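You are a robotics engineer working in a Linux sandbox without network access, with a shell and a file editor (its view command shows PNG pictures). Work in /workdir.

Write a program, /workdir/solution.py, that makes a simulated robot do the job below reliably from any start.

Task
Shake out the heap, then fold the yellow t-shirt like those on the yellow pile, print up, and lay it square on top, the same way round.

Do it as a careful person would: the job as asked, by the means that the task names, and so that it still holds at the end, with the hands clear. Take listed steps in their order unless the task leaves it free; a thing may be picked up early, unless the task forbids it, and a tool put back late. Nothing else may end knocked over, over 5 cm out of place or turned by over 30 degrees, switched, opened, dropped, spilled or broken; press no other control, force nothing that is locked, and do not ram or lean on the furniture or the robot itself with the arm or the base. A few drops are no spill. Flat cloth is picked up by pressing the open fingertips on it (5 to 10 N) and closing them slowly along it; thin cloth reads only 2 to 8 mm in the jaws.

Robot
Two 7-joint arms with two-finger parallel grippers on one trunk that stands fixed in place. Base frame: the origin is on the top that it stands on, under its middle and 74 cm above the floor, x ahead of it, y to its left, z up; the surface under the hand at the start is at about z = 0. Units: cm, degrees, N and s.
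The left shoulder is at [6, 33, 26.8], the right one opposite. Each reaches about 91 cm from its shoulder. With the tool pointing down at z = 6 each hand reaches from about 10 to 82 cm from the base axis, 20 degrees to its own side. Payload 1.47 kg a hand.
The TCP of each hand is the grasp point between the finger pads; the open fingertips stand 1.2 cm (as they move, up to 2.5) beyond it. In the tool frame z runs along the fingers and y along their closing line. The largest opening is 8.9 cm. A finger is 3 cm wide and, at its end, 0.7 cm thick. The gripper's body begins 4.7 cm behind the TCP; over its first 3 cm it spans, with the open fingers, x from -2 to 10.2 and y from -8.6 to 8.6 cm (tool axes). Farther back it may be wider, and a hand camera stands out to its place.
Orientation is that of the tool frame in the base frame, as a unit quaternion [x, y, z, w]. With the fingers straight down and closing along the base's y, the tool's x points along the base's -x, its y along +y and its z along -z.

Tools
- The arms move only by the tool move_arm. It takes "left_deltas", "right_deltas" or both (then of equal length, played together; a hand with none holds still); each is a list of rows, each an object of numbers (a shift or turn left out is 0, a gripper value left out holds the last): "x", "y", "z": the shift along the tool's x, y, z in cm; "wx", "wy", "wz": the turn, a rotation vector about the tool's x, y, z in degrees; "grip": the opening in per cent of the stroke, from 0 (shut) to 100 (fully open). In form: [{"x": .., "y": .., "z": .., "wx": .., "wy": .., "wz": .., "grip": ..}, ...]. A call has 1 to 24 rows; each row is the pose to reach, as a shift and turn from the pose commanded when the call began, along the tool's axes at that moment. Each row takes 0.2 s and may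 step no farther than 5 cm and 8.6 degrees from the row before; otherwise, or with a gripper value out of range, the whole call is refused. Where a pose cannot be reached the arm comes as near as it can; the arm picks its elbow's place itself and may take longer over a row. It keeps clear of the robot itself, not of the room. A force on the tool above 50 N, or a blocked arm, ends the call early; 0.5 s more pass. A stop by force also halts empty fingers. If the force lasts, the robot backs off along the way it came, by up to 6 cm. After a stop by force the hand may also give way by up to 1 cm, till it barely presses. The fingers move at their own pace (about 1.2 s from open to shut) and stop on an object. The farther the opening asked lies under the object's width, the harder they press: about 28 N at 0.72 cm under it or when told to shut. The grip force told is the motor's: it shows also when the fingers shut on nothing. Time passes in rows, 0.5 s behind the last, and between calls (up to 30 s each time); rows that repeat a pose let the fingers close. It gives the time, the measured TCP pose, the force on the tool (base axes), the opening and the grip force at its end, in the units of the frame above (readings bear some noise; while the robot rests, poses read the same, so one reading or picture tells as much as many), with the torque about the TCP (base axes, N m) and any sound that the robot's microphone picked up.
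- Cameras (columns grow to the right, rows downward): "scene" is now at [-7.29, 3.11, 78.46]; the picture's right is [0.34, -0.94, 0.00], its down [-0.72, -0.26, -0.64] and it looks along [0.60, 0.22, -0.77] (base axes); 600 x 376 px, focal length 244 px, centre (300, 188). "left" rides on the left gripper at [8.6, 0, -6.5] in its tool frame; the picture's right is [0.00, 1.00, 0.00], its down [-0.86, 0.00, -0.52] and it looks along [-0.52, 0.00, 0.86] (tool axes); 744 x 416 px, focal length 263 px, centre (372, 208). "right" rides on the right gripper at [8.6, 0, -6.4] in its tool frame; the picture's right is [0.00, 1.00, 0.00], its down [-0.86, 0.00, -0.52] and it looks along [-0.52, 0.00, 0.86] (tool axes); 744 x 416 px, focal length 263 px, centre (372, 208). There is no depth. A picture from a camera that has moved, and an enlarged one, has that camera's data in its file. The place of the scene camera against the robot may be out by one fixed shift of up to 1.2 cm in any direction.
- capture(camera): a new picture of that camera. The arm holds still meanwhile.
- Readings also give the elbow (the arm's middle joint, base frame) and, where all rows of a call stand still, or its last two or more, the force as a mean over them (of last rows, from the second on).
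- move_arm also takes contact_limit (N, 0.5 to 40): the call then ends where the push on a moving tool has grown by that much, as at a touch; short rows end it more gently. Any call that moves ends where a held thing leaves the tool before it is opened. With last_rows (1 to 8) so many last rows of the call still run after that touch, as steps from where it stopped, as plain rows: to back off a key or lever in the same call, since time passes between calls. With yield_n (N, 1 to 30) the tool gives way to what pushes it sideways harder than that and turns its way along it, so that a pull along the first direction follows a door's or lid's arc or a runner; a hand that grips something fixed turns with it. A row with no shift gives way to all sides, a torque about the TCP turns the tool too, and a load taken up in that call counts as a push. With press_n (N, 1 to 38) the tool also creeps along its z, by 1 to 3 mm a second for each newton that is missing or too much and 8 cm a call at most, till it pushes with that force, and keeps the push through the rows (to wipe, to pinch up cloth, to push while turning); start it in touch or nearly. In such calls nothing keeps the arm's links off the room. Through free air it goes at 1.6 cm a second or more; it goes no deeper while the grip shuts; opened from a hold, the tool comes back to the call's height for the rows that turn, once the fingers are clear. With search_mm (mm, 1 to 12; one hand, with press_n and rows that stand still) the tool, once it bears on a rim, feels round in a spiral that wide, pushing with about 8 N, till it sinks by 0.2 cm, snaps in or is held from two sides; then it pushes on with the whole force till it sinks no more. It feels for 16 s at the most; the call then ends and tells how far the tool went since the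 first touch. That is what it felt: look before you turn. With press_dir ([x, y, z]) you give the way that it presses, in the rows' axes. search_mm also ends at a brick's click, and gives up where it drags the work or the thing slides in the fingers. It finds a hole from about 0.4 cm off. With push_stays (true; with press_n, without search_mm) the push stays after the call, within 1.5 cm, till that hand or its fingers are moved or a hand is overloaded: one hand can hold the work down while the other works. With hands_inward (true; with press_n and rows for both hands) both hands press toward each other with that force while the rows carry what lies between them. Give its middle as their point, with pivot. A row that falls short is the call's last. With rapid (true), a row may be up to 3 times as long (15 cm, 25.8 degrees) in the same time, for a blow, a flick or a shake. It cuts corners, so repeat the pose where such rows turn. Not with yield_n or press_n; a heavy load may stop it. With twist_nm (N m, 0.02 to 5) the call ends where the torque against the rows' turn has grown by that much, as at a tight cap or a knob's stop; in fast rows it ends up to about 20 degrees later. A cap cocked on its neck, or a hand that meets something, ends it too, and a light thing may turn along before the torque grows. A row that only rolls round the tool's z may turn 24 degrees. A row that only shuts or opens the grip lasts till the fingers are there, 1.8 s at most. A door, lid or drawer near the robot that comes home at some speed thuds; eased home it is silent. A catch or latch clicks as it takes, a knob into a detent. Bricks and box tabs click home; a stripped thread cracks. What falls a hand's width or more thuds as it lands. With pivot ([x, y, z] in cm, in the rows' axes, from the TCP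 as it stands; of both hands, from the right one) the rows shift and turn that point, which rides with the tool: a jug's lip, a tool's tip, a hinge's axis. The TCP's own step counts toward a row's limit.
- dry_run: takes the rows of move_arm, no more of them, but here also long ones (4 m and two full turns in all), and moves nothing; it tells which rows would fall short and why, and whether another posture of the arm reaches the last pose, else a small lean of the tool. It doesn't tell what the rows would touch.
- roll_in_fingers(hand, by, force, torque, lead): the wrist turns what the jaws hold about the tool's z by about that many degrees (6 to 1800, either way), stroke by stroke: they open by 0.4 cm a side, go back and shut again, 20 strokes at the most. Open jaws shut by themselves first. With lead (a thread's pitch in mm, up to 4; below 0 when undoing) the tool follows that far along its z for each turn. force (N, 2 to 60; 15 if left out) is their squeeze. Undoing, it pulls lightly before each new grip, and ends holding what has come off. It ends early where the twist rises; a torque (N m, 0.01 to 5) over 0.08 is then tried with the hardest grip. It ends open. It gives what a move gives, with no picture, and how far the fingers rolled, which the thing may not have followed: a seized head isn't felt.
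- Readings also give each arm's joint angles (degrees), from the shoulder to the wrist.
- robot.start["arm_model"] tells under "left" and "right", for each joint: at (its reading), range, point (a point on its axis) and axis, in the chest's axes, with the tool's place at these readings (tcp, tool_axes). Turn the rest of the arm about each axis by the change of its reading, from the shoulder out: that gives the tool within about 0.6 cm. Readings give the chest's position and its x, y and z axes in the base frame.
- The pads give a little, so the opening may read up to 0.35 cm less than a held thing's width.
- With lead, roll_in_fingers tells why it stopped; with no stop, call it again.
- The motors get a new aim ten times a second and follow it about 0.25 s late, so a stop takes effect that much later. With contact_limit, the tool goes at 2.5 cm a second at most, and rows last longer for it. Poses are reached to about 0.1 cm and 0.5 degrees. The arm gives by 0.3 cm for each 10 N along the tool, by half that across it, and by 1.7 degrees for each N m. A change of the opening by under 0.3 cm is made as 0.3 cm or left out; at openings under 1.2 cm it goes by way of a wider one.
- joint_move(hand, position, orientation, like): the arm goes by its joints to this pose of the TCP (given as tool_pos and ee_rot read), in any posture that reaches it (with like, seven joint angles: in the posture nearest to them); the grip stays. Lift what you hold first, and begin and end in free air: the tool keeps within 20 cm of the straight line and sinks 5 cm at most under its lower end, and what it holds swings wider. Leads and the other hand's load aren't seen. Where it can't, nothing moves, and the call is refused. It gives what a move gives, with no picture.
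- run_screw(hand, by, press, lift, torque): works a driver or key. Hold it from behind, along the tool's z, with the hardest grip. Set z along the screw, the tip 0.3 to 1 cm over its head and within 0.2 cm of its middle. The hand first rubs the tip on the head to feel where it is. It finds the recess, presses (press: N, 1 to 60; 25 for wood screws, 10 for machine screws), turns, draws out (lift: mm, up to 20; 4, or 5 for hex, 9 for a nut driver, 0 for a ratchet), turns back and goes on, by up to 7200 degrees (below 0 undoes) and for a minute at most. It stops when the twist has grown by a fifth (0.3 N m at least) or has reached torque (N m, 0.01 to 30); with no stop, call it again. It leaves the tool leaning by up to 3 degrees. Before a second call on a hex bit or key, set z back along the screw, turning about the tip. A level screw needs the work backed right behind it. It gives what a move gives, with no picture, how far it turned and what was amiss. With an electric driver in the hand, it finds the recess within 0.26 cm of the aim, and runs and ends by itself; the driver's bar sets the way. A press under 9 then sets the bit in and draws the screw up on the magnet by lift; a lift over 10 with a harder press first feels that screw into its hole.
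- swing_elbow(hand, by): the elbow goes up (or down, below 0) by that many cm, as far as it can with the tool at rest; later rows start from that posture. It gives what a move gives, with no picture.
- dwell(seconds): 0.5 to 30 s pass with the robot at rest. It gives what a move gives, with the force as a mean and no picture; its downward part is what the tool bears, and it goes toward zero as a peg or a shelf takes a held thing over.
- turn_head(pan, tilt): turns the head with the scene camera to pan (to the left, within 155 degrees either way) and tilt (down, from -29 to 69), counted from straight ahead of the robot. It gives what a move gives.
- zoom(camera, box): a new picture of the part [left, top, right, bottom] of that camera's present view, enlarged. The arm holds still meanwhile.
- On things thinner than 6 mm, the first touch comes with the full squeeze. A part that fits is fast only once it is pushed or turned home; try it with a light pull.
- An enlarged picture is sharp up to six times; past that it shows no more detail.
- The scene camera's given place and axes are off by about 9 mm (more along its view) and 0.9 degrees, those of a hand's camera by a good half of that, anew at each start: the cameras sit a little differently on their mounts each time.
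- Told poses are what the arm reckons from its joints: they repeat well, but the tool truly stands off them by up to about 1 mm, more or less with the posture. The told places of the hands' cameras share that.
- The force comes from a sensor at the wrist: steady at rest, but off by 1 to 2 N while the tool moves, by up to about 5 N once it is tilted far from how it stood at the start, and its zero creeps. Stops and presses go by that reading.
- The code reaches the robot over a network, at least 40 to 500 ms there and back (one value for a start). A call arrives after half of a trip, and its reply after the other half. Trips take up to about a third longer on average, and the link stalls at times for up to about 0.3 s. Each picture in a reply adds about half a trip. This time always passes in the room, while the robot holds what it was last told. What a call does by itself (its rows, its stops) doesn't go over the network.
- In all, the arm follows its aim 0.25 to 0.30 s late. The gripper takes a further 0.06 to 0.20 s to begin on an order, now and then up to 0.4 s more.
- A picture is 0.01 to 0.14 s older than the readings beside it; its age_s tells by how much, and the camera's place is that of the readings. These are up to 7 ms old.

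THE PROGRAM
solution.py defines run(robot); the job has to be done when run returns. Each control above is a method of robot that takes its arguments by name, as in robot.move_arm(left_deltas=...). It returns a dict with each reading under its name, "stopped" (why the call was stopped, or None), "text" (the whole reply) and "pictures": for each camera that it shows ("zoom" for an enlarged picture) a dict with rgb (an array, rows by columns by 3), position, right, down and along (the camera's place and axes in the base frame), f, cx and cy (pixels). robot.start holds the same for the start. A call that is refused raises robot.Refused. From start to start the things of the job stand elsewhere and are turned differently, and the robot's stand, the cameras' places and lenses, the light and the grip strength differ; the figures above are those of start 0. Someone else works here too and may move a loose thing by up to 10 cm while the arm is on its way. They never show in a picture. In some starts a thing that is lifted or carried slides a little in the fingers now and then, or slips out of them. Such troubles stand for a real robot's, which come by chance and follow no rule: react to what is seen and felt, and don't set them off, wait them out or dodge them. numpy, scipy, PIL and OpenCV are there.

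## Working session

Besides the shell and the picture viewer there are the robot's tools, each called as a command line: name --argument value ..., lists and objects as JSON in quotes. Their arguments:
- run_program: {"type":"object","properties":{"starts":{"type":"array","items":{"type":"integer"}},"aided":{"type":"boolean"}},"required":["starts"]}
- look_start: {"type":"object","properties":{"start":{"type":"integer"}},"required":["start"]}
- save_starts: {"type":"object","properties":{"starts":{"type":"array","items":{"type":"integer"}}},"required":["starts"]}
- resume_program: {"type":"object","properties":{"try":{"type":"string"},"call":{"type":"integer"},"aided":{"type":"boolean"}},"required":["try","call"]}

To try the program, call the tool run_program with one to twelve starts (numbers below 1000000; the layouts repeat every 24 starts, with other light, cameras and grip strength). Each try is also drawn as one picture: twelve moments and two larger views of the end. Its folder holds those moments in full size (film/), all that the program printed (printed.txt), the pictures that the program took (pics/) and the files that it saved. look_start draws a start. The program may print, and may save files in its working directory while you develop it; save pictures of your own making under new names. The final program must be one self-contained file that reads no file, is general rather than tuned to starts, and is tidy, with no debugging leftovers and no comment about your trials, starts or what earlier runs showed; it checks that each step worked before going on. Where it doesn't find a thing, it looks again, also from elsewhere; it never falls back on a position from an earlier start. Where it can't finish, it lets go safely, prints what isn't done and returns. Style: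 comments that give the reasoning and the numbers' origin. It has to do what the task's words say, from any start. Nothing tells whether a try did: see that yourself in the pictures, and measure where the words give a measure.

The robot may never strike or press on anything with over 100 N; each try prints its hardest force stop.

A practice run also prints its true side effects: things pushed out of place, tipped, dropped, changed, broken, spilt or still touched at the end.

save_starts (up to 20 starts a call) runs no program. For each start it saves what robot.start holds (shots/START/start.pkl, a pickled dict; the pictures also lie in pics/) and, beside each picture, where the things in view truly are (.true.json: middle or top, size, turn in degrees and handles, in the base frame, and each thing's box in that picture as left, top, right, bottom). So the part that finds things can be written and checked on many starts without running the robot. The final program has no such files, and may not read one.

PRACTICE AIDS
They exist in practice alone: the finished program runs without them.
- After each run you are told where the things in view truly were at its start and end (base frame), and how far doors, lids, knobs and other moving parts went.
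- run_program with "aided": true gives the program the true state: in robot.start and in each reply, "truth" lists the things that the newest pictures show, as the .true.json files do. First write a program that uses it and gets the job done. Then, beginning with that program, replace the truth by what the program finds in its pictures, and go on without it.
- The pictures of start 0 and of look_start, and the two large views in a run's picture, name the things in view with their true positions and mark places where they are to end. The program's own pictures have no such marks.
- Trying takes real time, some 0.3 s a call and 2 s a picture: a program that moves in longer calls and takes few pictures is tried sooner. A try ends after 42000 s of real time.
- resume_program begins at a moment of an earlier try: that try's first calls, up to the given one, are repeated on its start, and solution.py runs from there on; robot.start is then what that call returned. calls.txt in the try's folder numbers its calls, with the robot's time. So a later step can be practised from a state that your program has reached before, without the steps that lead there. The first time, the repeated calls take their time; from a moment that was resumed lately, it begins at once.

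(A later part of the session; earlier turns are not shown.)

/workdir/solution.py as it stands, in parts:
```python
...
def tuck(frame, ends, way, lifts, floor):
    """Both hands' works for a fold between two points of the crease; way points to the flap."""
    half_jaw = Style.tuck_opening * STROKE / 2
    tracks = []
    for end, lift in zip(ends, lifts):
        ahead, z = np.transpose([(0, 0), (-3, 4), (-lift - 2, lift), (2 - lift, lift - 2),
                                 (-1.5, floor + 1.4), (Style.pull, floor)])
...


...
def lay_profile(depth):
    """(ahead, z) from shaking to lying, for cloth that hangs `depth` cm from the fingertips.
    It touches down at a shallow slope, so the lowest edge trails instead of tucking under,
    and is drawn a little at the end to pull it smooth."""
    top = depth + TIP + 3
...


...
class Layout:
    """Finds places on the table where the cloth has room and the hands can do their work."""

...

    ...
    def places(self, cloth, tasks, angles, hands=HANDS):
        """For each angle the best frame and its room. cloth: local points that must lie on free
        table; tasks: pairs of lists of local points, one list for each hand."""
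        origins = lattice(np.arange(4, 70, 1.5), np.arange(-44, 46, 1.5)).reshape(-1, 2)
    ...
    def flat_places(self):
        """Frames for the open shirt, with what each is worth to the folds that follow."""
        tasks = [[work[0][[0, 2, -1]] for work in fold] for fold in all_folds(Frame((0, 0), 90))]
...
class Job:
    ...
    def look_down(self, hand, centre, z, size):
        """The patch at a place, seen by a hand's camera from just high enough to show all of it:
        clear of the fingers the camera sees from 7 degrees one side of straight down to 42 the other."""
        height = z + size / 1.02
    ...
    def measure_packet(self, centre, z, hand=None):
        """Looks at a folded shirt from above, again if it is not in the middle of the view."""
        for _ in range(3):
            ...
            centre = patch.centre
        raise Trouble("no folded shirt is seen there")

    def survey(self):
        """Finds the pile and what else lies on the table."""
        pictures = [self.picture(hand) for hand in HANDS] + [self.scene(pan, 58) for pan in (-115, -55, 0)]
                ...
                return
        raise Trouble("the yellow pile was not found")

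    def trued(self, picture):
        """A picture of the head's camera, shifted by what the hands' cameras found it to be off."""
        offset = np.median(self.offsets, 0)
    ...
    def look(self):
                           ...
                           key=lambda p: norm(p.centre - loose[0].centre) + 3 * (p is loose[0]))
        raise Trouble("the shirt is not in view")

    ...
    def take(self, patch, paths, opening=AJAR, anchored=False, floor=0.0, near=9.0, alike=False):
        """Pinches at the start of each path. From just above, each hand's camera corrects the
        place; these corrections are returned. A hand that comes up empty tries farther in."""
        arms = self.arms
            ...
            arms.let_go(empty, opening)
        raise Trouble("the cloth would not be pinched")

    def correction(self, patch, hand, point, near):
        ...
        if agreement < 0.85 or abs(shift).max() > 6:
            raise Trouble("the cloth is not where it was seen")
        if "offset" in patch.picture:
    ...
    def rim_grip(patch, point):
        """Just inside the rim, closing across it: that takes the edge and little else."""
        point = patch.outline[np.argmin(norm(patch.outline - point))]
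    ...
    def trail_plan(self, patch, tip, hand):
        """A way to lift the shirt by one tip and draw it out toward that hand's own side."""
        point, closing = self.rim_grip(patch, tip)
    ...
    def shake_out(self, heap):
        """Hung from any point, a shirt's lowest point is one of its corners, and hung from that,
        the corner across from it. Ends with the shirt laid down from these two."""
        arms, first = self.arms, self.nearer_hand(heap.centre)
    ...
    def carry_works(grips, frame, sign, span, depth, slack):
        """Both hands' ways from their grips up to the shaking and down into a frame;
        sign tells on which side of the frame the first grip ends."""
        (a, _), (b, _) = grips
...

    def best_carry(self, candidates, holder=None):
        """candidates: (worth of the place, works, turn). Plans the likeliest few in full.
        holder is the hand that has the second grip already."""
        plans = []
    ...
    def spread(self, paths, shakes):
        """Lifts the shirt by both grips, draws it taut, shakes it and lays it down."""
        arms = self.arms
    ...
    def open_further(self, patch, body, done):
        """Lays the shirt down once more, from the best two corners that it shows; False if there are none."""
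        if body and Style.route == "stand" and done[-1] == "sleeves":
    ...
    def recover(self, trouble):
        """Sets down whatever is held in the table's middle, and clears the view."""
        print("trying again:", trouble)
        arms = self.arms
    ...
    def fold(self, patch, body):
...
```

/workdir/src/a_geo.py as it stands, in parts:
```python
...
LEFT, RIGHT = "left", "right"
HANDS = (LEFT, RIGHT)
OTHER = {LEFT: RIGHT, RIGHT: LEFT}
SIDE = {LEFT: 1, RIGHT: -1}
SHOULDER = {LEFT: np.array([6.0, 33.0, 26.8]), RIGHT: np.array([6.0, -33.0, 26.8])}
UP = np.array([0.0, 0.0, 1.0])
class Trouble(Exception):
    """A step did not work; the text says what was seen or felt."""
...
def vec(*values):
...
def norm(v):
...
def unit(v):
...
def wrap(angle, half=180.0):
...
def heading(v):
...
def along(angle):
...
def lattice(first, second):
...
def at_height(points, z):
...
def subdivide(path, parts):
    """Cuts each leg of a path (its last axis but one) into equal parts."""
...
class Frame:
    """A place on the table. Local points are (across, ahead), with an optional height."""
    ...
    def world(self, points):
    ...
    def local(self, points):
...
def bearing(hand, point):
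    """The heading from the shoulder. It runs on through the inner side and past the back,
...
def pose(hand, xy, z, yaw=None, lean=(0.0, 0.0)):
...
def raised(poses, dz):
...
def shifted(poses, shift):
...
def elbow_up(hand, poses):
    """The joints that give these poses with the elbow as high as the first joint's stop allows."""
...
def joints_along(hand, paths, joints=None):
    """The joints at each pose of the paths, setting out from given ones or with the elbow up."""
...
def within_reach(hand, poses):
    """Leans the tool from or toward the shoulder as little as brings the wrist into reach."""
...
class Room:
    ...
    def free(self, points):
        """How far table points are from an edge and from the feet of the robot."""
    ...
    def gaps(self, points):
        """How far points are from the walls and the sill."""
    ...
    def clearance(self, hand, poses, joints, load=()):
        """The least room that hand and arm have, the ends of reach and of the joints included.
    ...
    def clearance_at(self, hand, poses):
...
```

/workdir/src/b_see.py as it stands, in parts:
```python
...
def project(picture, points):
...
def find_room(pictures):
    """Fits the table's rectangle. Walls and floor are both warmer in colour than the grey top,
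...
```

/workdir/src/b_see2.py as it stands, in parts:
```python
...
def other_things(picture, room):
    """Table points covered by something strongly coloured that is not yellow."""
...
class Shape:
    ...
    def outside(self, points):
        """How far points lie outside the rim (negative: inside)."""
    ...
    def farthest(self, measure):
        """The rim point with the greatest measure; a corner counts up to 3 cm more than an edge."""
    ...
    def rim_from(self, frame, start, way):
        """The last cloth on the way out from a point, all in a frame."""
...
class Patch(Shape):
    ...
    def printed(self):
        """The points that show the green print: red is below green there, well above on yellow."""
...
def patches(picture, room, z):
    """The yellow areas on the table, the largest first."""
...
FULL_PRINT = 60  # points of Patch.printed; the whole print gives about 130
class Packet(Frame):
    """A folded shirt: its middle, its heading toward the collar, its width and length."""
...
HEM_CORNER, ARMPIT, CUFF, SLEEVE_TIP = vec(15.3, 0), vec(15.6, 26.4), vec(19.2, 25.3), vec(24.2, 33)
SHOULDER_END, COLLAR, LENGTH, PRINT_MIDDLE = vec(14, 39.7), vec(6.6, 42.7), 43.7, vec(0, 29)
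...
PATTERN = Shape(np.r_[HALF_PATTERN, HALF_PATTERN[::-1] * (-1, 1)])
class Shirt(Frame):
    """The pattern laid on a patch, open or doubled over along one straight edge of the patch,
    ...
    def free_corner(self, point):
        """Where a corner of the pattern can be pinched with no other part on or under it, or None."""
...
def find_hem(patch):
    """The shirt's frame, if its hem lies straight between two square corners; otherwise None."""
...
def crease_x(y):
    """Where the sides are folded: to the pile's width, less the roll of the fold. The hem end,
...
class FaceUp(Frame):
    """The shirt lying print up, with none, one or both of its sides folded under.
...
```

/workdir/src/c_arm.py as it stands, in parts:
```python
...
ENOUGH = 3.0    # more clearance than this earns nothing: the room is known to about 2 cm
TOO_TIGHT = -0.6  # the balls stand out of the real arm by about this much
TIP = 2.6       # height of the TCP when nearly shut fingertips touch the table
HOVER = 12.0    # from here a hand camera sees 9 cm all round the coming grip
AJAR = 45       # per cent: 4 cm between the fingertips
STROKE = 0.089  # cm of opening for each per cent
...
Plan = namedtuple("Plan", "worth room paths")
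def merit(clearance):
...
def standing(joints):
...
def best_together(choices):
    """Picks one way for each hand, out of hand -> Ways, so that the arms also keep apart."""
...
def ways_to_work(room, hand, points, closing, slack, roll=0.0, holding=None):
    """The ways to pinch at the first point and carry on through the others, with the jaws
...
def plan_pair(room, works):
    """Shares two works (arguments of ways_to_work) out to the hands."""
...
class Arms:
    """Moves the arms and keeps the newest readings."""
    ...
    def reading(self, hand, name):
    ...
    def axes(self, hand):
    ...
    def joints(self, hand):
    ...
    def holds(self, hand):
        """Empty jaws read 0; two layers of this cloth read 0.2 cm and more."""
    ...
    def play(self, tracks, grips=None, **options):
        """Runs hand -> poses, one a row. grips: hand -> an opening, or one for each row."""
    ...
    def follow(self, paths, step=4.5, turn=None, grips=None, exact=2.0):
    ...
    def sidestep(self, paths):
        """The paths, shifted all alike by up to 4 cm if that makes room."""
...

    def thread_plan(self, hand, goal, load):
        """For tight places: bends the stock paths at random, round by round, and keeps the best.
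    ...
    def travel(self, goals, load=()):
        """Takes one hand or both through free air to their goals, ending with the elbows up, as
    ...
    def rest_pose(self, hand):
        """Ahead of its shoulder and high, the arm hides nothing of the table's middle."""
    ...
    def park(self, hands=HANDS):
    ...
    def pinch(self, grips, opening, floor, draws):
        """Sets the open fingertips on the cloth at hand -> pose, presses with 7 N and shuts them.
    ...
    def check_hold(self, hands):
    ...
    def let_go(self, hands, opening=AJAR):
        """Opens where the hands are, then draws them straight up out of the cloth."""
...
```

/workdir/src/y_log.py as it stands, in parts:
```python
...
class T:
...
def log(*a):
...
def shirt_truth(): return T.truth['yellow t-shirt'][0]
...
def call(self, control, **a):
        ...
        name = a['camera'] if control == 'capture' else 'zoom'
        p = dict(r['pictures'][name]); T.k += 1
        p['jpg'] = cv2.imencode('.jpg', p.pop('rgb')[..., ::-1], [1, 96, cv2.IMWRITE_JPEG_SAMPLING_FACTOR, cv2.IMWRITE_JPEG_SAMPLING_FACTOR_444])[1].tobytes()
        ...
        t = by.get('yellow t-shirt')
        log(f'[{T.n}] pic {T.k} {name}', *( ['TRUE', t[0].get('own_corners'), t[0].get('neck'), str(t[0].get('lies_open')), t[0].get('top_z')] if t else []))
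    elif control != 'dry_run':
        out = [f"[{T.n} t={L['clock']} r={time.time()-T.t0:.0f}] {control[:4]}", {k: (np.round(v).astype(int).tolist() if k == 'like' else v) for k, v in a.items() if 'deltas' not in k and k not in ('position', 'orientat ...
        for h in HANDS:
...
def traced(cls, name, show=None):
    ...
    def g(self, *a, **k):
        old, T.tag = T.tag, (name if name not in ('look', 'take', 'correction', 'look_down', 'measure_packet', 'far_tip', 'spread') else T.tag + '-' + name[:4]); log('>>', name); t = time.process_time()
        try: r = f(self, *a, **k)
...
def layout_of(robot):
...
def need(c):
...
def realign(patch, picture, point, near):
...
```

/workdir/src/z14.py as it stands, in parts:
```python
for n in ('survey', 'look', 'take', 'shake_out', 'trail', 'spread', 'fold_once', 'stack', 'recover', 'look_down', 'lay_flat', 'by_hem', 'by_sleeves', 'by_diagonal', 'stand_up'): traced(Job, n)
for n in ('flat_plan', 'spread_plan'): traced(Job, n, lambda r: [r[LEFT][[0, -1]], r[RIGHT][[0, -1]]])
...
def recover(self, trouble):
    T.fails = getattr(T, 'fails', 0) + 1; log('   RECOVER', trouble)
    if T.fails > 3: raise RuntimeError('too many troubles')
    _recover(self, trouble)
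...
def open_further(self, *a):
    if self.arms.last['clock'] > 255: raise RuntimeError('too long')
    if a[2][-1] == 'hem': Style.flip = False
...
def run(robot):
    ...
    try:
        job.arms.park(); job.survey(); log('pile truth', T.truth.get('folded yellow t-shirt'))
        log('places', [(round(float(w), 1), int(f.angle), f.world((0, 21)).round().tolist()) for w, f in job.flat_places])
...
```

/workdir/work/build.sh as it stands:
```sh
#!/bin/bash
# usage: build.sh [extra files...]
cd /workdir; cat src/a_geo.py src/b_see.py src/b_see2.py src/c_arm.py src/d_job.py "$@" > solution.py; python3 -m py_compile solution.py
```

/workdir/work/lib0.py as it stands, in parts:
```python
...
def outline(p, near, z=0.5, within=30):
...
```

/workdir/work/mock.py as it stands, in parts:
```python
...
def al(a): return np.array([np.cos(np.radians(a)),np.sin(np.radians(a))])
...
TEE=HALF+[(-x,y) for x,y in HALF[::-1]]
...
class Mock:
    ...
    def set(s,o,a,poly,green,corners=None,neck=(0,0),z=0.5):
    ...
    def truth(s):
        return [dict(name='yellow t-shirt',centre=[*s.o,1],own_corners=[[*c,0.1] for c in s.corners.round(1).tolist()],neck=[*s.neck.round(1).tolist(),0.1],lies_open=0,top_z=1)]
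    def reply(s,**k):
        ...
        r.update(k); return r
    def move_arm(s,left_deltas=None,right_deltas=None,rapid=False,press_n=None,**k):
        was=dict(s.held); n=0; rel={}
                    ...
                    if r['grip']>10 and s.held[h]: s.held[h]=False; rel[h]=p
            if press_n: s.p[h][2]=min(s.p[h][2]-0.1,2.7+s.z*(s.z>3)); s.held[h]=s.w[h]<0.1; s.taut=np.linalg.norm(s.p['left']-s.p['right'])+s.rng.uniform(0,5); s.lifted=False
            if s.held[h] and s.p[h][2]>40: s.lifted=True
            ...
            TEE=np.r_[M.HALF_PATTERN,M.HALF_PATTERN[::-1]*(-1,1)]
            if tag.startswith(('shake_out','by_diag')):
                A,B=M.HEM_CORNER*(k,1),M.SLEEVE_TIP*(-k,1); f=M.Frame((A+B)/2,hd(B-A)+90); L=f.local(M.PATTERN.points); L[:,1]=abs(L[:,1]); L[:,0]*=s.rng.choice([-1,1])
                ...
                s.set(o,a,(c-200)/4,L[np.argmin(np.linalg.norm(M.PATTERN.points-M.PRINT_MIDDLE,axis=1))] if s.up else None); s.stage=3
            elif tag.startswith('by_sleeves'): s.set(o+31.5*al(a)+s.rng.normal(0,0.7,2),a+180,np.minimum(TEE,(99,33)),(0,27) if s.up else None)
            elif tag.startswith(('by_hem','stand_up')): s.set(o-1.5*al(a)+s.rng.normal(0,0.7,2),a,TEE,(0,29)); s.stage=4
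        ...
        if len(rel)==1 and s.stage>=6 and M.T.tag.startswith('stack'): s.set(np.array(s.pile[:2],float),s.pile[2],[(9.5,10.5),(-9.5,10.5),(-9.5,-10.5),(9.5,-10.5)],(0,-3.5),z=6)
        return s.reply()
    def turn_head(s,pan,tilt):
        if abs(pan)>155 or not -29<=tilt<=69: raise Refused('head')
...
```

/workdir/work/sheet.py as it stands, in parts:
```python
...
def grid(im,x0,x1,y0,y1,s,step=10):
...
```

```bash
cd /workdir && cat > src/d_job.py <<'EOF'


# ---------------------------------------------------------------------- the job

PILE_TOP = 4.1
PACKET_LENGTH = 22.7


class Style:
    direct, bite_opening, overhang, roll, sweep, half_stretch, lay_step = False, 45, 2.0, 0.0, 1.5, 1.0, 2.5


def tuck(frame, ends, way, lifts, floor, stretch=1.0):
    """Both hands' works for a fold between two points of the crease; way points to the flap."""
    half_jaw = AJAR * STROKE / 2
    tracks = []
    for end, lift in zip(ends, lifts):
        ahead, z = np.transpose([(0, 0), (-3, 4), (-lift - 2, lift), (2 - lift, lift - 2), (-1.5, floor + 1.4), (1, floor)])
        tracks.append(np.c_[end + (ahead[:, None] - half_jaw) * way, TIP + z])
    gap = tracks[1] - tracks[0]
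    span = norm(gap[0]) * (1 + stretch / 40 * vec(0, 1, 1, 1, 1, 0.5))
    spread = (span - norm(gap))[:, None] / 2 * unit(gap[0])
    return [(frame.world(track), heading(way @ frame.axes), 15) for track in (tracks[0] - spread, tracks[1] + spread)]


def side_tuck(frame, side, hem=0.0, shoulder=41.6):
    ends = [vec(side * crease_x(y), y) for y in (hem + 1.8, shoulder - 1.8)]
    return tuck(frame, ends, vec(side, 0), (10.0, 14.5), 0.9)


def half_tuck(frame, sides=(-8.6, 8.6), y=LENGTH - PACKET_LENGTH):
    return tuck(frame, [vec(x + k * 2.0, y) for k, x in zip((1, -1), sides)], vec(0, -1), (y, y), 1.8, Style.half_stretch)


def all_tucks(frame, sides=(1, -1)):
    return [side_tuck(frame, k) for k in sides] + ([] if Style.direct else [half_tuck(frame)])


def lay_profile(depth):
    """(ahead, z) from shaking to lying, for cloth that hangs `depth` cm from the fingertips.
    It touches down at a shallow slope, so the lowest edge trails instead of tucking under,
    and is drawn a little at the end to pull it smooth."""
    top = depth + TIP + 3
    return np.array([[depth / 2, top + 10], [depth + 3, top], [depth - 5, top - 7], [3, TIP + 2.2], [0, TIP + 0.8]])


SLEEVE_SPAN, HEM_SPAN, HEM_DEPTH = 43.0, 26.5, LENGTH - 2.5  # between the hands, and hanging from them
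NARROW = 30
LOAD = [(k * 6.0, depth, 4.0) for k in (1, -1) for depth in (8, 16)]


class Layout:
    """Finds places on the table where the cloth has room and the hands can do their work."""

    CELL = 3

    def __init__(self, room, things):
        self.room = room
        self.grid = lattice(np.arange(-18, 85, self.CELL), np.arange(-60, 62, self.CELL))
        self.free = np.minimum(room.free(self.grid), norm(self.grid[..., None, :] - things).min(-1) - 4)
        self.reach = {}
        for hand, high in product(HANDS, (False, True)):
            rooms = []
            for turn in (-100, 0, 100) if high else (-120, -60, 0, 60, 120):
                poses = np.concatenate([at_height(self.grid, 46.0 if high else TIP),
                                        bearing(hand, self.grid)[..., None] + turn, 0 * self.grid], -1)
                rooms.append(room.clearance_at(hand, within_reach(hand, poses) if high else poses))
            self.reach[hand, high] = np.maximum(np.max(rooms, 0), -10)

    def value(self, layer, points):
        cells = np.moveaxis((points[..., :2] - self.grid[0, 0]) / self.CELL, -1, 0)
        return ndimage.map_coordinates(layer, cells, order=1, cval=-20)

    def places(self, cloth, tasks, angles, hands=HANDS):
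        """For each angle the best frame and its room. cloth: local points that must lie on free
        table; tasks: pairs of lists of local points, one list for each hand."""
        origins = lattice(np.arange(4, 70, 1.5), np.arange(-44, 46, 1.5)).reshape(-1, 2)
        found = []
        for angle in angles:
            turned = Frame((0, 0), angle)

            def reached(hand, points):
                return np.min([self.value(self.reach[hand, p[2] > 25], origins + p[:2]) for p in turned.world(points)], 0)

            rooms = [self.value(self.free, origins + p) for p in turned.world(cloth)]
            for first, second in tasks:
                rooms.append(np.max([np.minimum(reached(h, first), reached(OTHER[h], second)) for h in hands], 0))
            # Of places that are all roomy enough, the one with the most room all round is taken.
            rooms = np.array(rooms)
            best = np.argmax(np.minimum(rooms.min(0), ENOUGH + 2) + 0.1 * np.minimum(rooms, 12).mean(0))
            found.append((rooms[:, best].min(), Frame(origins[best], angle)))
        return found

    def flat_places(self):
        """Frames for the open shirt, with what each is worth to the folds that follow."""
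        tasks = [[work[0][[0, 2, -1]] for work in fold] for fold in all_tucks(Frame((0, 0), 90))]
        tasks.append([np.insert(lay_profile(HEM_DEPTH)[[1, -1]], 0, k * HEM_SPAN / 2, 1) for k in (1, -1)])
        found = []
        for clear, frame in self.places(PATTERN.outline[::20], tasks, np.arange(-180, 180, 15)):
            if clear > -1:
                worths = [plan_pair(self.room, fold).worth for fold in all_tucks(frame)]
                found.append((min(merit(clear), *worths) + 0.3 * np.mean(worths), frame))
        return found


class Job:
    def __init__(self, robot):
        self.first_pictures = list(robot.start["pictures"].values())
        self.room = find_room(self.first_pictures)
        self.arms = Arms(robot, self.room)
        self.head, self.offsets = None, [np.zeros(2)]
        self.pile = self.pile_hand = self.layout = self.flat_places = None
        self.done = []  # what was done to the shirt since it was last shaken out

    # ---- looking

    def picture(self, camera):
        return self.arms.call("capture", camera=camera)["pictures"][camera]

    def scene(self, pan, tilt):
        if self.head != (pan, tilt):
            self.arms.call("turn_head", pan=pan, tilt=tilt)
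            self.head = pan, tilt
        return self.picture("scene")

    def look_down(self, hand, centre, z, size):
        """The patch at a place, seen by a hand's camera from just high enough to show all of it:
        clear of the fingers the camera sees from 7 degrees one side of straight down to 42 the other."""
        height = z + size / 1.02
        views = np.array([pose(hand, centre + (0.39 * (height - z) - 8.6) * along(yaw), height - 6.5, yaw)
                          for yaw in np.arange(0, 360, 20)])
        views = np.r_[views, within_reach(hand, views)]
        worths = merit(self.room.clearance_at(hand, views)) - abs(views[:, 3] - bearing(hand, views)) / 200
        self.arms.travel({hand: views[np.argmax(worths)]})
        seen = patches(self.picture(hand), self.room, z)
        return min(seen, key=lambda patch: norm(patch.centre - centre) - patch.area / 30, default=None)

    @staticmethod
    def nearer_hand(point):
        return min(HANDS, key=lambda hand: norm(point - SHOULDER[hand][:2]))

    def measure_packet(self, hand, centre, z):
        """Looks at a folded shirt from above, again if it is not in the middle of the view."""
        for _ in range(3):
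            patch = self.look_down(hand, centre, z, 38)
            if patch is None:
                break
            if not patch.cut and norm(patch.centre - centre) < 4:
                return Packet(patch)
            centre = patch.centre
        raise Trouble("no folded shirt is seen there")

    def survey(self):
        """Finds the pile and what else lies on the table."""
        self.arms.park()
        pictures = [self.picture(hand) for hand in HANDS] + [self.scene(pan, 58) for pan in (-115, -55, 0)]
        self.room = self.arms.room = find_room(self.first_pictures + pictures)
        things = [other_things(picture, self.room) for picture in pictures]
        seen = [patch for picture in pictures for patch in patches(picture, self.room, PILE_TOP)]
        for patch in sorted(seen, key=lambda p: -p.box()[3] - min(len(p.printed()), 200) / 1000):
            hand = self.nearer_hand(patch.centre)
            try:
                pile = self.measure_packet(hand, patch.centre, PILE_TOP)
            except Trouble:
                continue
            if pile.fill > 0.9:
                things += [pile.patch.points[::23], pile.patch.outline[::6], other_things(pile.patch.picture, self.room)]
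                self.pile, self.pile_hand, self.layout = pile, hand, Layout(self.room, np.concatenate(things))
                self.flat_places = [(worth + 0.5 * self.stack_plan(Frame(frame.world((0, LENGTH - PACKET_LENGTH)), frame.angle))[0], frame)
                                    for worth, frame in self.layout.flat_places()]
                self.arms.park()
                return
        raise Trouble("the yellow pile was not found")

    def trued(self, picture):
        """A picture of the head's camera, shifted by what the hands' cameras found it to be off."""
        offset = np.median(self.offsets, 0)
        return dict(picture, position=picture["position"] + np.r_[offset, 0], offset=offset)

    def off_pile(self, points):
        """How far points lie outside the pile's rectangle (negative: inside)."""
        return (abs(self.pile.local(points)) - (self.pile.width / 2, self.pile.length / 2)).max(-1)

    def look(self):
        """The loose shirt as the head sees it, enlarged; None if it is nowhere beside the pile."""
        for pan, tilt in ((0, 58), (40, 58), (-40, 58), (0, 40), (-90, 62), (-140, 58), (100, 62)):
            picture = self.trued(self.scene(pan, tilt))
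            loose = [p for p in patches(picture, self.room, 0.5) if p.area * np.mean(self.off_pile(p.points) > 5) > 60]
            if loose and not loose[0].cut:
                pixels = project(picture, at_height(loose[0].outline, 0.5))
                box = np.r_[np.maximum(pixels.min(0) - 12, 0), np.minimum(pixels.max(0) + 12, picture["rgb"].shape[1::-1])]
                enlarged = self.arms.call("zoom", camera="scene", box=box.astype(int).tolist())["pictures"]["zoom"]
                return min(patches(self.trued(enlarged), self.room, 0.5) + loose[:1],
                           key=lambda p: norm(p.centre - loose[0].centre) + 3 * (p is loose[0]))
        return None

    # ---- gripping

    def take(self, patch, paths, opening=AJAR, anchored=False, floor=0.0, near=9.0, alike=False):
        """Pinches at the start of each path. From just above, each hand's camera corrects the
        place; these corrections are returned. A hand that comes up empty tries farther in."""
        arms = self.arms
        draws = {h: anchored * unit(path[1, :2] - path[0, :2]) * opening * STROKE / 2 for h, path in paths.items()}
        starts = {hand: shifted(path[0], -draws[hand]) for hand, path in paths.items()}
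        arms.travel({hand: raised(start, HOVER - TIP) for hand, start in starts.items()})
        shifts = {hand: self.correction(patch, hand, start[:2], near) for hand, start in starts.items()}
        if alike:
            shifts = dict.fromkeys(shifts, np.mean(list(shifts.values()), 0))
        empty = list(paths)
        for deeper in (0.0, 1.0, 2.0):
            arms.pinch({h: shifted(starts[h], shifts[h] + deeper * patch.inward(starts[h][:2], 5.0)[0]) for h in empty},
                       opening, floor, draws)
            empty = [hand for hand in empty if not arms.holds(hand)]
            if not empty:
                return shifts
            arms.let_go(empty, opening)
        raise Trouble("the cloth would not be pinched")

    def correction(self, patch, hand, point, near):
        shift, agreement = realign(patch, self.picture(hand), point, near)
        if agreement < 0.85 or abs(shift).max() > 6:
            raise Trouble("the cloth is not where it was seen")
        if "offset" in patch.picture:
            self.offsets.append(patch.picture["offset"] + shift)
        return shift

    @staticmethod
    def rim_grip(patch, point):
        """Just inside the rim, closing across it: that takes the edge and little else."""
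        point = patch.outline[np.argmin(norm(patch.outline - point))]
        inward = patch.inward(point, 3.5)[0]
        return point + 1.6 * inward, heading(inward)

    def shake(self, tops, times):
        beat = vec(-11, -11, 0, 0)
        self.arms.play({h: top + np.outer(np.tile(beat, times), vec(0, 0, 1, 0, 0, 0)) for h, top in tops.items()})

    # ---- opening the heap

    def trail_plan(self, patch, tip, hand):
        """A way to lift the shirt by one tip and draw it out toward that hand's own side."""
        point, closing = self.rim_grip(patch, tip)
        idle = standing(elbow_up(OTHER[hand], self.arms.rest_pose(OTHER[hand])))
        task = [(0, 0, 12), (0, 50, 58)], [(0, 30, TIP), (0, 46, TIP)]
        cloth = list(product((-9, 0, 9), (10, 20, 30, 40, 52))) + [(0, 0)]
        plans = []
        for clear, frame in self.layout.places(cloth, [task], -90 * SIDE[hand] + vec(-20, -10, 0, 10, 20), [hand]):
            points = np.r_[at_height([point, point], vec(TIP, 16)), frame.world([(0, 36, 66), (0, 52, 57), (0, 0, 12)])]
            # The tool turns with the arm, as a twist does no harm to cloth hanging from one tip.
            turn = bearing(hand, points) - bearing(hand, point)
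            plan = best_together({hand: ways_to_work(self.room, hand, points, closing + turn, 45), OTHER[hand]: idle})
            plans.append(Plan(plan.worth + merit(clear), plan.room, {hand: plan.paths[hand]}))
        return max(plans, key=lambda plan: plan.worth)

    def trail(self, patch, paths):
        """Lifts, shakes and draws out the shirt. What hung lowest then lies farthest from the hand."""
        (hand, path), = paths.items()
        self.take(patch, paths)
        self.arms.follow({hand: path[1:3]}, 11, exact=8)
        self.shake({hand: path[2]}, 2)
        self.arms.follow({hand: path[3]}, 7, exact=8)
        self.arms.follow({hand: path[4]})
        self.arms.check_hold([hand])
        patch = self.look()
        if patch is None:
            raise Trouble("the shirt is not in view")
        return hand, patch, patch.farthest(lambda p: norm(p - path[4, :2]))

    def shake_out(self, patch):
        """Hung from any point, a shirt's lowest point is one of its corners, and hung from that,
        the corner across from it. Ends with the shirt laid down from these two."""
        arms, heaped = self.arms, patch.area < 500
        if heaped:
            patch = self.look_down(self.nearer_hand(patch.centre), patch.centre, 1.0, 34) or patch
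            arms.park([OTHER[self.nearer_hand(patch.centre)]])
            tips = sorted(patch.tips(), key=lambda tip: patch.inward(tip, 6.0)[1])
        else:
            # What hung lowest between two hands is a corner already.
            a, b = patch.ends()
            tips = sorted(patch.tips(), key=lambda tip: -abs(Frame(a, heading(b - a)).local(tip)[0]))
        plans = [self.trail_plan(patch, tip, self.nearer_hand(patch.centre if heaped else tip)) for tip in tips[:3]]
        plan = max(plans, key=lambda plan: min(plan.room, 1.0), default=Plan(0, -9, None))
        if plan.room < TOO_TIGHT:
            self.fetch(patch)
            return
        for count in range(3):
            hand, patch, tip = self.trail(patch, plan.paths)
            held = arms.pose(hand)
            # From corner to corner the shirt reaches 43 cm and more from under the raised hand.
            if count == 2 or (count >= heaped and norm(tip - held[:2]) > 41):
                break
            plan = self.trail_plan(patch, tip, OTHER[hand])
            need(plan.room)
            arms.let_go([hand])
            arms.park([hand])
        paths = self.spread_plan([self.rim_grip(patch, tip), (held[:2], held[3] - 90)], hand)
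        self.take(patch, {OTHER[hand]: paths[OTHER[hand]]})
        self.spread(paths, 2)
        self.done = ["heap"]

    def fetch(self, patch):
        """Brings a shirt from the pile or from a corner of the table to its middle."""
        arms = self.arms
        if patch is None:
            point, floor = self.pile.origin, PILE_TOP + 1.0
        else:
            points = patch.points[::7]
            point = points[np.argmax(np.minimum(np.minimum(-patch.outside(points), self.off_pile(points) - 2), 4)
                                     + np.minimum(self.room.free(points), 12) / 3)]
            floor = 1.0
        hand = self.nearer_hand(point)
        ways = ways_to_work(self.room, hand, at_height([point, point], vec(floor + TIP, 36)), 0, 90)
        best = np.argmax(merit(ways.rooms) - ways.costs / 4)
        need(ways.rooms[best])
        grip, top = ways.paths[best]
        arms.travel({hand: raised(grip, HOVER - TIP)})
        arms.pinch({hand: grip}, 65, floor, {hand: np.zeros(2)})
        arms.check_hold([hand])
        self.done = []
        arms.follow({hand: top})
        self.set_down(hand)

    def set_down(self, hand):
        arms = self.arms
        spot = pose(hand, vec(34, 6 * SIDE[hand]), 36)
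        arms.travel({hand: spot}, [(0, 10, 4)])
        arms.follow({hand: raised(spot, -27)}, 7)
        arms.let_go([hand])
        arms.park()

    @staticmethod
    def carry_works(grips, frame, sign, span, depth, slack):
        """Both hands' ways from their grips up to the shaking and down into a frame;
        sign tells on which side of the frame the first grip ends."""
        (a, _), (b, _) = grips
        turn = wrap(heading(sign * frame.axes[0]) - heading(a - b))
        profile = lay_profile(depth)
        middle = ((a + b) / 2 + frame.world((0, profile[0, 0]))) / 2
        works = []
        for k, (point, closing) in zip((1, -1), grips):
            halfway = middle + k * along(heading(a - b) + turn / 2) * norm(a - b) / 2
            points = np.r_[at_height([point, point, halfway], vec(TIP, 14, 0.7 * profile[0, 1])),
                           frame.world(np.insert(profile, 0, k * sign * span / 2, 1))]
            works.append((points, closing + turn * np.r_[0, 0, 0.5, np.ones(len(profile))], slack))
        return works, turn

    def best_carry(self, candidates, holder=None):
        """candidates: (worth of the place, works, turn). Plans the likeliest few in full.
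        holder is the hand that has the second grip already."""
        plans = []
        for place, works, turn in sorted(candidates, key=lambda c: abs(c[2]) / 60 - c[0])[:30]:
            if len(plans) >= 7 and max(plan.room for plan in plans) > 0:
                break
            if holder:
                holding = self.arms.pose(holder), self.arms.joints(holder)
                plan = best_together({OTHER[holder]: ways_to_work(self.room, OTHER[holder], *works[0]),
                                      holder: ways_to_work(self.room, holder, *works[1], holding=holding)})
            else:
                plan = plan_pair(self.room, works)
            plans.append(plan._replace(worth=place + plan.worth - abs(turn) / 90))
        plan = max(plans, key=lambda plan: (plan.room > TOO_TIGHT, plan.worth), default=Plan(0, -9, None))
        need(plan.room)
        return plan.paths

    def spread_plan(self, grips, holder=None, span=None, liking=0.0):
        span, depth = span or float(np.clip(norm(grips[0][0] - grips[1][0]) + 3, 30, 50)), 33.0
        lay = [np.insert(lay_profile(depth)[[1, -1]], 0, k * span / 2, 1) for k in (1, -1)]
        regrip = [[(k * 14, depth - 5, TIP), (k * span / 2, 0, TIP)] for k in (1, -1)]
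        rim = subdivide(np.array([(0, -8), (8, -8), (span / 2 + 2, 0), (span / 2, 14), (14, depth), (0, depth)]), 2)
        angles = np.r_[-45:46:15, 150:211:15]
        candidates = []
        for (clear, frame), sign in product(self.layout.places(np.r_[rim, rim * (-1, 1)], [lay, regrip], angles), (1, -1)):
            works, turn = self.carry_works(grips, frame, sign, span, depth, 60)
            if abs(turn) < 150 and clear > -2:
                # Drawn toward the robot, the far end lies where it is best seen and reached.
                candidates.append((merit(clear) - abs(wrap(frame.angle)) / 180 + liking * sign, works, turn))
        return self.best_carry(candidates, holder)

    def spread(self, paths, shakes):
        """Lifts the shirt by both grips, draws it taut, shakes it and lays it down."""
        arms = self.arms
        outward = {hand: unit(paths[hand][3, :2] - paths[OTHER[hand]][3, :2]) for hand in HANDS}
        planned = norm(paths[LEFT][3, :2] - paths[RIGHT][3, :2])
        span = min(norm(arms.pose(LEFT)[:2] - arms.pose(RIGHT)[:2]), planned)

        def at_span(index):
            return {hand: shifted(paths[hand][index], outward[hand] * (span - planned) / 2) for hand in HANDS}

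        arms.follow({hand: np.r_[paths[hand][1:3], [top]] for hand, top in at_span(3).items()}, 9)
        # The cloth gives about 1 cm a newton, and a pinch holds at least 5 N.
        while True:
            arms.check_hold(HANDS)
            pull = -np.mean([arms.reading(hand, "force")[:2] @ outward[hand] for hand in HANDS])
            if pull > 1.0 or span > planned + 6:
                break
            span += 2.5 if planned > 35 else 1.5
            arms.follow(at_span(3))
        span -= np.clip(pull - 0.8, 0, 2.5) * planned / 60
        if shakes:
            self.shake(at_span(3), shakes)
        laying = arms.sidestep(at_span(slice(4, None)))
        arms.follow({hand: path[0] for hand, path in laying.items()}, 7)
        arms.follow({hand: path[1:] for hand, path in laying.items()})
        arms.check_hold(HANDS)
        arms.let_go(HANDS)
        arms.park()

    def by_hem(self, patch, body):
        """Lays the shirt from its hem corners into a place for folding. It is turned over if it
        lies open without showing its print; under a collar flap the print cannot be told."""
        inset, grips = NARROW * STROKE / 2 - 0.4, []
        for k in (1, -1):
            way = unit(vec(k, -1))
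            corner = patch.rim_from(body, HEM_CORNER * (k, 1) - 6 * way, way)
            grips.append((body.world(corner - inset * way), heading(way @ body.axes)))
        face_down = patch.rim_from(body, vec(0, 20), vec(0, 1))[1] > 37 and len(patch.printed()) < FULL_PRINT / 3
        candidates = []
        for (worth, frame), sign in product(self.flat_places, (1, -1)):
            works, turn = self.carry_works(grips, Frame(frame.world((0, 1)), frame.angle), sign, HEM_SPAN, HEM_DEPTH, 30)
            if abs(turn) < 150:
                candidates.append((worth + 5 * sign * (-1 if face_down else 1), works, turn))
        paths = self.best_carry(candidates)
        self.take(patch, paths, NARROW)
        self.spread(paths, 0)

    def by_sleeves(self, patch, tips):
        face_down = len(patch.printed()) < FULL_PRINT / 3
        paths = self.spread_plan([self.rim_grip(patch, tip) for tip in tips], span=SLEEVE_SPAN, liking=2 if face_down else -2)
        self.take(patch, paths)
        self.spread(paths, 1)

    def by_diagonal(self, patch, corners):
        paths = self.spread_plan([self.rim_grip(patch, corner) for corner in corners])
        self.take(patch, paths)
        self.spread(paths, 2)

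    def open_further(self, patch):
        """Lays the shirt down once more, from the best two corners that it shows; False if there are none."""
        done, body = self.done, find_hem(patch)
        if body and done[-3:] != ["hem"] * 3:
            done.append("hem")
            self.by_hem(patch, body)
            return True
        shirt = Shirt(patch)
        if shirt.misfit > 1.9:
            return False
        hems, tips = ([shirt.free_corner(point * (k, 1)) for k in (1, -1)] for point in (HEM_CORNER, SLEEVE_TIP))
        if all(tip is not None for tip in tips) and done[-2:] != ["sleeves"] * 2:
            done.append("sleeves")
            self.by_sleeves(patch, tips)
            return True
        for corners in zip(hems, tips[::-1]):
            if all(corner is not None for corner in corners) and done[-1] != "diagonal":
                done.append("diagonal")
                self.by_diagonal(patch, corners)
                return True
        return False

    # ---- folding

    def fold_once(self, patch, works, floor, near):
        plan = plan_pair(self.room, works)
        need(plan.room)
        shifts = self.take(patch, plan.paths, AJAR, True, floor, near, alike=True)
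        paths = {hand: shifted(path, shifts[hand]) for hand, path in plan.paths.items()}
        self.arms.follow({hand: path[1:3] for hand, path in paths.items()}, 4.0)
        self.arms.follow({hand: path[3:] for hand, path in paths.items()}, 3.0)
        self.arms.check_hold(HANDS)
        self.arms.let_go(HANDS, NARROW)

    def fold_side(self, shirt):
        k, patch = shirt.open_sides[0], shirt.patch
        hem, shoulder = (patch.rim_from(shirt, vec(k * crease_x(y), y), vec(0, way))[1] for y, way in ((8, -1), (34, 1)))
        self.done.append("side")
        self.fold_once(patch, side_tuck(shirt, k, hem, shoulder), 0.0, 11.0)
        self.arms.park()

    def fold_across(self, shirt):
        """Gives the packet as a patch, and a frame at the middle of its fold."""
        patch, y = shirt.patch, shirt.neck - PACKET_LENGTH
        sides = [patch.rim_from(shirt, vec(0, y), vec(k, 0))[0] for k in (-1, 1)]
        if Style.direct:
            return patch, Frame(shirt.world((np.mean(sides), y)), shirt.angle)
        self.done.append("across")
        self.fold_once(patch, half_tuck(shirt, sides, y), 0.3, 26.0)
        self.arms.park()
        packet = self.measure_packet(self.pile_hand, shirt.world((0, y + PACKET_LENGTH / 2)), 1.5)
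        return packet.patch, Frame(packet.world((0, -packet.length / 2)), packet.angle)

    # ---- stacking

    def stack_plan(self, fold, floor=0.0):
        """The way up from the middle of the fold, and the way down onto the pile."""
        pile, hand = self.pile, self.pile_hand
        half_jaw = Style.bite_opening * STROKE / 2
        bite = half_jaw if Style.direct else 2 * half_jaw - 0.6
        depth = PACKET_LENGTH - bite
        carry = PILE_TOP + TIP + depth + 4
        if Style.direct:
            lift = [(0, 0, TIP + t * (carry - TIP)) for t in (0, 0.3, 0.6, 1)]
        else:
            lift = [(0, bite, TIP), (0, bite + 0.2 * depth, TIP + 0.5 * depth), (0, bite + 0.6 * depth, TIP + 0.95 * depth),
                    (0, bite + 0.8 * depth, carry - floor)]
        lift = fold.world(lift) + floor * UP
        end, top = bite - 0.5 - PACKET_LENGTH / 2, PILE_TOP + TIP
        back = end + depth + Style.overhang
        lay = pile.world([(0, back + 2, carry), (0, back, top + depth - Style.overhang / 4), (0, end + 0.5 * depth, top + 0.7 * depth - Style.overhang / 2),
                          (0, end + 2.5, top + 3.3), (0, end, top + 1.0)])

        def best(points, yaw, leans, costs):
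            """The worth, the room and the path with the best of the leans."""
            paths = np.tile(pose(hand, points.mean(0), 0, yaw), (len(leans), len(points), 1))
            paths[..., :3], paths[..., 4:] = points, leans
            paths[:, 1:] = within_reach(hand, paths[:, 1:])
            fine = subdivide(paths, 2)
            rooms = self.room.clearance(hand, fine, joints_along(hand, fine)).min(-1)
            worths = merit(rooms) - costs
            return worths.max(), rooms[worths.argmax()], paths[worths.argmax()]

        tips = vec(0, 10, -10, 20, -20)
        kinds = np.array(list(product(tips, (-20, -10, 0, 10, 20, 30))))
        leans = kinds[:, None, :1] * pile.axes[0] + kinds[:, None, 1:] * vec(0, 0, 0.3, 1, 1)[:, None] * pile.axes[1]
        plans = []
        for yaw, turn in product((90, -90), (0, 10, -10, 20, -20)):
            up = best(lift, fold.angle + yaw + turn, tips[:, None, None] * along(fold.angle + yaw + turn), (tips / 12) ** 2)
            down = best(lay, pile.angle + yaw + turn, leans, (kinds[:, 0] / 12) ** 2 + abs(kinds[:, 1] - Style.roll) / 20)
            plans.append((min(up[0], down[0]) + 0.3 * (up[0] + down[0]) - abs(turn) / 8, min(up[1], down[1]), up[2], down[2]))
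        return max(plans, key=lambda plan: plan[0])

    def stack(self, patch, fold, floor=0.0):
        arms, hand = self.arms, self.pile_hand
        _, tight, up, down = self.stack_plan(fold, floor)
        need(tight)
        shift = self.take(patch, {hand: up}, Style.bite_opening, not Style.direct, floor + 0.4, 26.0 if Style.direct else 12.0)[hand]
        self.done.append("stack")
        arms.follow({hand: shifted(up[1:], shift)}, 3.5)
        arms.check_hold([hand])
        self.peek("lifted")
        arms.travel({hand: down[0]}, LOAD)
        arms.check_hold([hand])
        self.peek("over")
        arms.follow({hand: down[1:]}, Style.lay_step)
        self.peek("laid")
        back, rise = np.transpose([(0.3, 0.1), (0.8, 0.2), (1.3, 0.3), (1.3, 0.5), (2.3, Style.sweep), (3.5, Style.sweep),
                                   (4.3, Style.sweep + 1), (4.3, 5), (4.3, 9)])
        back = back * (1 if Style.sweep else 0.3)
        arms.play({hand: arms.pose(hand) + np.c_[np.outer(-back, self.pile.axes[1]), rise, np.zeros((len(back), 3))]}, {hand: NARROW})

    # ---- the whole

    def recover(self):
        """Sets down whatever is held, and clears the view."""
        arms = self.arms
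        low = [hand for hand in HANDS if arms.pose(hand)[2] < 16]
        high = [hand for hand in HANDS if arms.holds(hand) and hand not in low]
        if low + high[1:]:
            arms.let_go(low + high[1:])
        arms.park([hand for hand in HANDS if hand not in high[:1]])
        if high:
            self.done = []
            self.set_down(high[0])

    def step(self):
        """Looks at the shirt and does the next thing to it. True once it lies on the pile."""
        patch = self.look()
        if patch is None and "stack" not in self.done:
            raise Trouble("the shirt is not in view")
        if patch is None or self.off_pile(patch.points).min() < -5:
            self.fetch(patch)
            return False
        shirt = FaceUp(patch)
        if self.done and self.done.count("side") < 4 and self.foldable(shirt):
            if shirt.open_sides:
                self.fold_side(shirt)
                return False
            self.pile = self.measure_packet(self.pile_hand, self.pile.origin, PILE_TOP)
            self.stack(*self.fold_across(shirt))
            return True
        if not 0 < len(self.done) < 8 or not self.open_further(patch):
            self.shake_out(patch)
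        return False

    def foldable(self, shirt):
        return not shirt.flaw and all(plan_pair(self.room, works).room > TOO_TIGHT for works in all_tucks(shirt, shirt.open_sides))

    def work(self):
        self.survey()
        troubled = False
        for _ in range(30):
            try:
                if troubled:
                    self.recover()
                troubled = False
                if self.step():
                    return
            except Trouble as trouble:
                print("trying again:", trouble)
                troubled = True
        raise Trouble("the shirt is not folded and on the pile")

    def peek(self, tag):
        pass
EOF
cat > src/y_log.py.new <<'EOF'
EOF
rm src/y_log.py.new
python3 - <<'EOF'
s=open('/workdir/src/y_log.py').read()
s=s.replace("('look', 'take', 'correction', 'look_down', 'measure_packet', 'far_tip', 'spread')","('look', 'take', 'correction', 'look_down', 'measure_packet', 'trail', 'spread', 'fold_once')")
open('/workdir/src/y_log.py','w').write(s)
EOF
cat > src/z15.py <<'EOF'
for n in ('survey', 'look', 'take', 'shake_out', 'trail', 'spread', 'fold_once', 'fold_side', 'fold_across', 'stack', 'recover', 'look_down', 'by_hem', 'by_sleeves', 'by_diagonal', 'fetch', 'set_down'): traced(Job, n)
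traced(Job, 'best_carry', lambda r: [r[LEFT][[0, -1]], r[RIGHT][[0, -1]]])
traced(Job, 'measure_packet', lambda p: [p.origin, float(p.angle), p.width, p.length, round(p.fill, 3), 'print', p.local(np.median(p.patch.printed(), 0))])
traced(Arms, 'thread_plan', lambda r: [float(r[0]), r[1][::4]])
_foldable = Job.foldable
def foldable(self, s):
    r = _foldable(self, s)
    if s.misfit < 0.95 or r: log('   FACE', s.origin, float(s.angle), 'mis', round(s.misfit, 2), 'open', s.open_sides, 'neck', s.neck, 'gap', s.gaps.max(), s.flaw, r, *[np.array([s.patch.rim_from(s, vec(0, y), vec(k, 0))[0] for y in (3, 12, 21, 30, 38)]) for k in (-1, 1)])
    return r
Job.foldable = foldable
_further, _shake_out, _recover = Job.open_further, Job.shake_out, Job.recover
def open_further(self, *a):
    if self.arms.last['clock'] > 305: raise RuntimeError('too long')
    return _further(self, *a)
def shake_out(self, *a):
    if self.arms.last['clock'] > 235: raise RuntimeError('too long')
    return _shake_out(self, *a)
def recover(self):
    T.fails = getattr(T, 'fails', 0) + 1
    if T.fails > 4: raise RuntimeError('too many troubles')
    _recover(self)
Job.open_further, Job.shake_out, Job.recover = open_further, shake_out, recover
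def result(job, tag):
    T.tag = tag; near = job.look_down(RIGHT, job.pile.origin, 5.5, 38); job.peek(tag)
    t, p = shirt_truth(), max(T.truth['folded yellow t-shirt'], key=lambda t: t['centre'][2]); f = Frame(p['centre'][:2], p['yaw'] + 90)
    log('RESULT', tag, 'corners', f.local(np.array(t['corners'])), 'own', f.local(np.array(t['own_corners'])), 'neck', f.local(np.array(t['neck'])), 'top', t['top_z'], 'open', t['lies_open'], 'pile err', f.local(job.pile.origin), float(wrap(job.pile.angle - f.angle)))
    print(tag, 'top', t['top_z'])
    return near
def smooth(job, y, force, wide):
    arms, h, pile = job.arms, RIGHT, job.pile; T.tag = 'smooth'
    ways = ways_to_work(job.room, h, pile.world([(0, y, PILE_TOP + TIP + 1), (0, y, PILE_TOP + TIP + 1)]), pile.angle + 90, 15)
    best = np.argmax(merit(ways.rooms) - ways.costs); need(ways.rooms[best]); p = ways.paths[best, 0]
    arms.travel({h: raised(p, 8)}); arms.follow({h: [raised(p, 3), raised(p, 0.6)]}, 2.5, grips={h: 50})
    for _ in range(3):
        arms.call('move_arm', press_n=force, right_deltas=[{}] * 3)
        if arms.reading(h, 'force')[2] > force / 2: break
    arms.call('move_arm', press_n=force, right_deltas=[{'z': 0.015 * (wide - 50) * t * t, 'grip': 50 + (wide - 50) * t} for t in (0.25, 0.5, 0.75, 1.0, 1.0)])
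    job.peek('smoothing'); arms.let_go([h], wide)
VARIANTS = {  # layout: settings
    0:  dict(direct=True, bite_opening=45, overhang=2.0, sweep=1.5),
    2:  dict(direct=True, bite_opening=70, overhang=5.0, sweep=1.5),
    7:  dict(direct=True, bite_opening=100, overhang=2.0, sweep=1.5, roll=30),
    6:  dict(direct=True, bite_opening=45, overhang=7.0, sweep=0.0, roll=30),
    9:  dict(direct=True, bite_opening=70, overhang=2.0, sweep=2.2, lay_step=4.5),
    14: dict(direct=True, bite_opening=100, overhang=7.0, sweep=1.5),
    11: dict(bite_opening=45, overhang=2.0, sweep=1.5, half_stretch=0.0),
    16: dict(bite_opening=35, overhang=5.0, sweep=0.0, half_stretch=0.0),
    19: dict(bite_opening=65, overhang=5.0, sweep=1.5),
    10: dict(bite_opening=45, overhang=7.0, sweep=2.2, roll=30),
    21: dict(bite_opening=35, overhang=2.0, sweep=1.5, lay_step=4.5),
    23: dict(bite_opening=65, overhang=7.0, sweep=0.0, roll=30, half_stretch=0.0),
}
def run(robot):
    s = layout_of(robot)
    for k, v in VARIANTS.get(s, {}).items(): setattr(Style, k, v)
    log('layout', s, VARIANTS.get(s)); T.job = job = Job(robot)
    _survey = job.survey
    def survey():
        _survey(); log('room', job.room.angle, job.room.low, job.room.high); log('pile truth', T.truth.get('folded yellow t-shirt'))
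        log('places', [(round(float(w), 1), int(f.angle), f.world((0, 21)).round().tolist()) for w, f in job.flat_places])
    job.survey = survey
    try:
        job.work(); log('DONE', job.done); result(job, 'end')
        if job.arms.last['clock'] < 385:
            smooth(job, 7.0, (3, 5)[s % 2], (80, 95)[s % 3 > 0]); result(job, 'end2')
        if job.arms.last['clock'] < 330:
            job.arms.park(); job.fetch(job.look()); T.tag = 'fetched'; job.look()
    except Exception as e:
        log(traceback.format_exc()); print('failed:', repr(e)[:100])
        try: T.tag = 'fail'; job.scene(0, 58)
        except Exception: pass
    print(*job.done); log('NEEDS', min(T.needs), sorted(T.needs)[:6])
EOF
python3 - <<'EOF'
s=open('/workdir/work/mock.py').read()
s=s.replace("lies_open=0,top_z=1)]","lies_open=0,top_z=1,corners=[[*c,0.1] for c in s.corners.round(1).tolist()]),dict(name='folded yellow t-shirt',centre=[*s.pile[:2],3.1],yaw=s.pile[2]-90)]")
a=s.index("            elif tag.startswith('by_sleeves')"); b=s.index("        return s.reply()\n    def turn_head")
s=s[:a]+'''            elif tag.startswith('by_sleeves'): s.set(o+31.5*al(a)+s.rng.normal(0,0.7,2),a+180,np.minimum(TEE,(99,33)),None); s.up=s.rng.random()<0.6
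            elif tag.startswith('by_hem'): s.set(o-1.5*al(a)+s.rng.normal(0,0.7,2),a,TEE,(0,29) if s.up else None); s.stage=4; s.up=True
            elif tag.startswith('fold'):
                s.stage+=1
                if s.stage==5: s.set(s.o,s.a,np.minimum(TEE,(9.0,99)),(0,29))
                if s.stage==6: s.set(s.o,s.a,np.clip(TEE,(-9,-99),(9,99)),(0,29))
                if s.stage==7: s.set(s.o,s.a,[(9.3,21),(9.3,43),(-9.3,43),(-9.3,21)],(0,28.5),z=1.5)
        if len(rel)==1 and s.stage>=6 and M.T.tag.startswith('stack'): s.set(np.array(s.pile[:2],float),s.pile[2],[(9.5,10.5),(-9.5,10.5),(-9.5,-10.5),(9.5,-10.5)],(0,-3.5),z=6)
        if len(rel)==1 and M.T.tag.startswith('set_down'): s.set(list(rel.values())[0][:2],0,[(11,0),(6,6),(4,11),(-5,8),(-10,6),(-9,-5),(0,-11),(7,-7)],None); s.stage=0
'''+s[b:]
s=s.replace("s.held[h]=s.w[h]<0.1;","s.held[h]=s.w[h]<0.1;").replace("(P-P)","(P-P)")
open('/workdir/work/mock.py','w').write(s)
EOF
work/build.sh src/y_log.py src/z15.py && time python3 work/mock.py 0 10
```

```text
--- 0
end top 1
end2 top 1

   clock 264 cpu 19 swings 8 dev 11.8 worst (2.2, 'right stack 159')
--- 10
trying again: there is no room for the arms there
failed: RuntimeError('too long')
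heap sleeves hem
   clock 324 cpu 25 swings 21 dev 9.7 worst (-1.0, 'right by_sleeves-spre 197')
real	0m44.823s
user	1m5.922s
sys	0m1.083s
```

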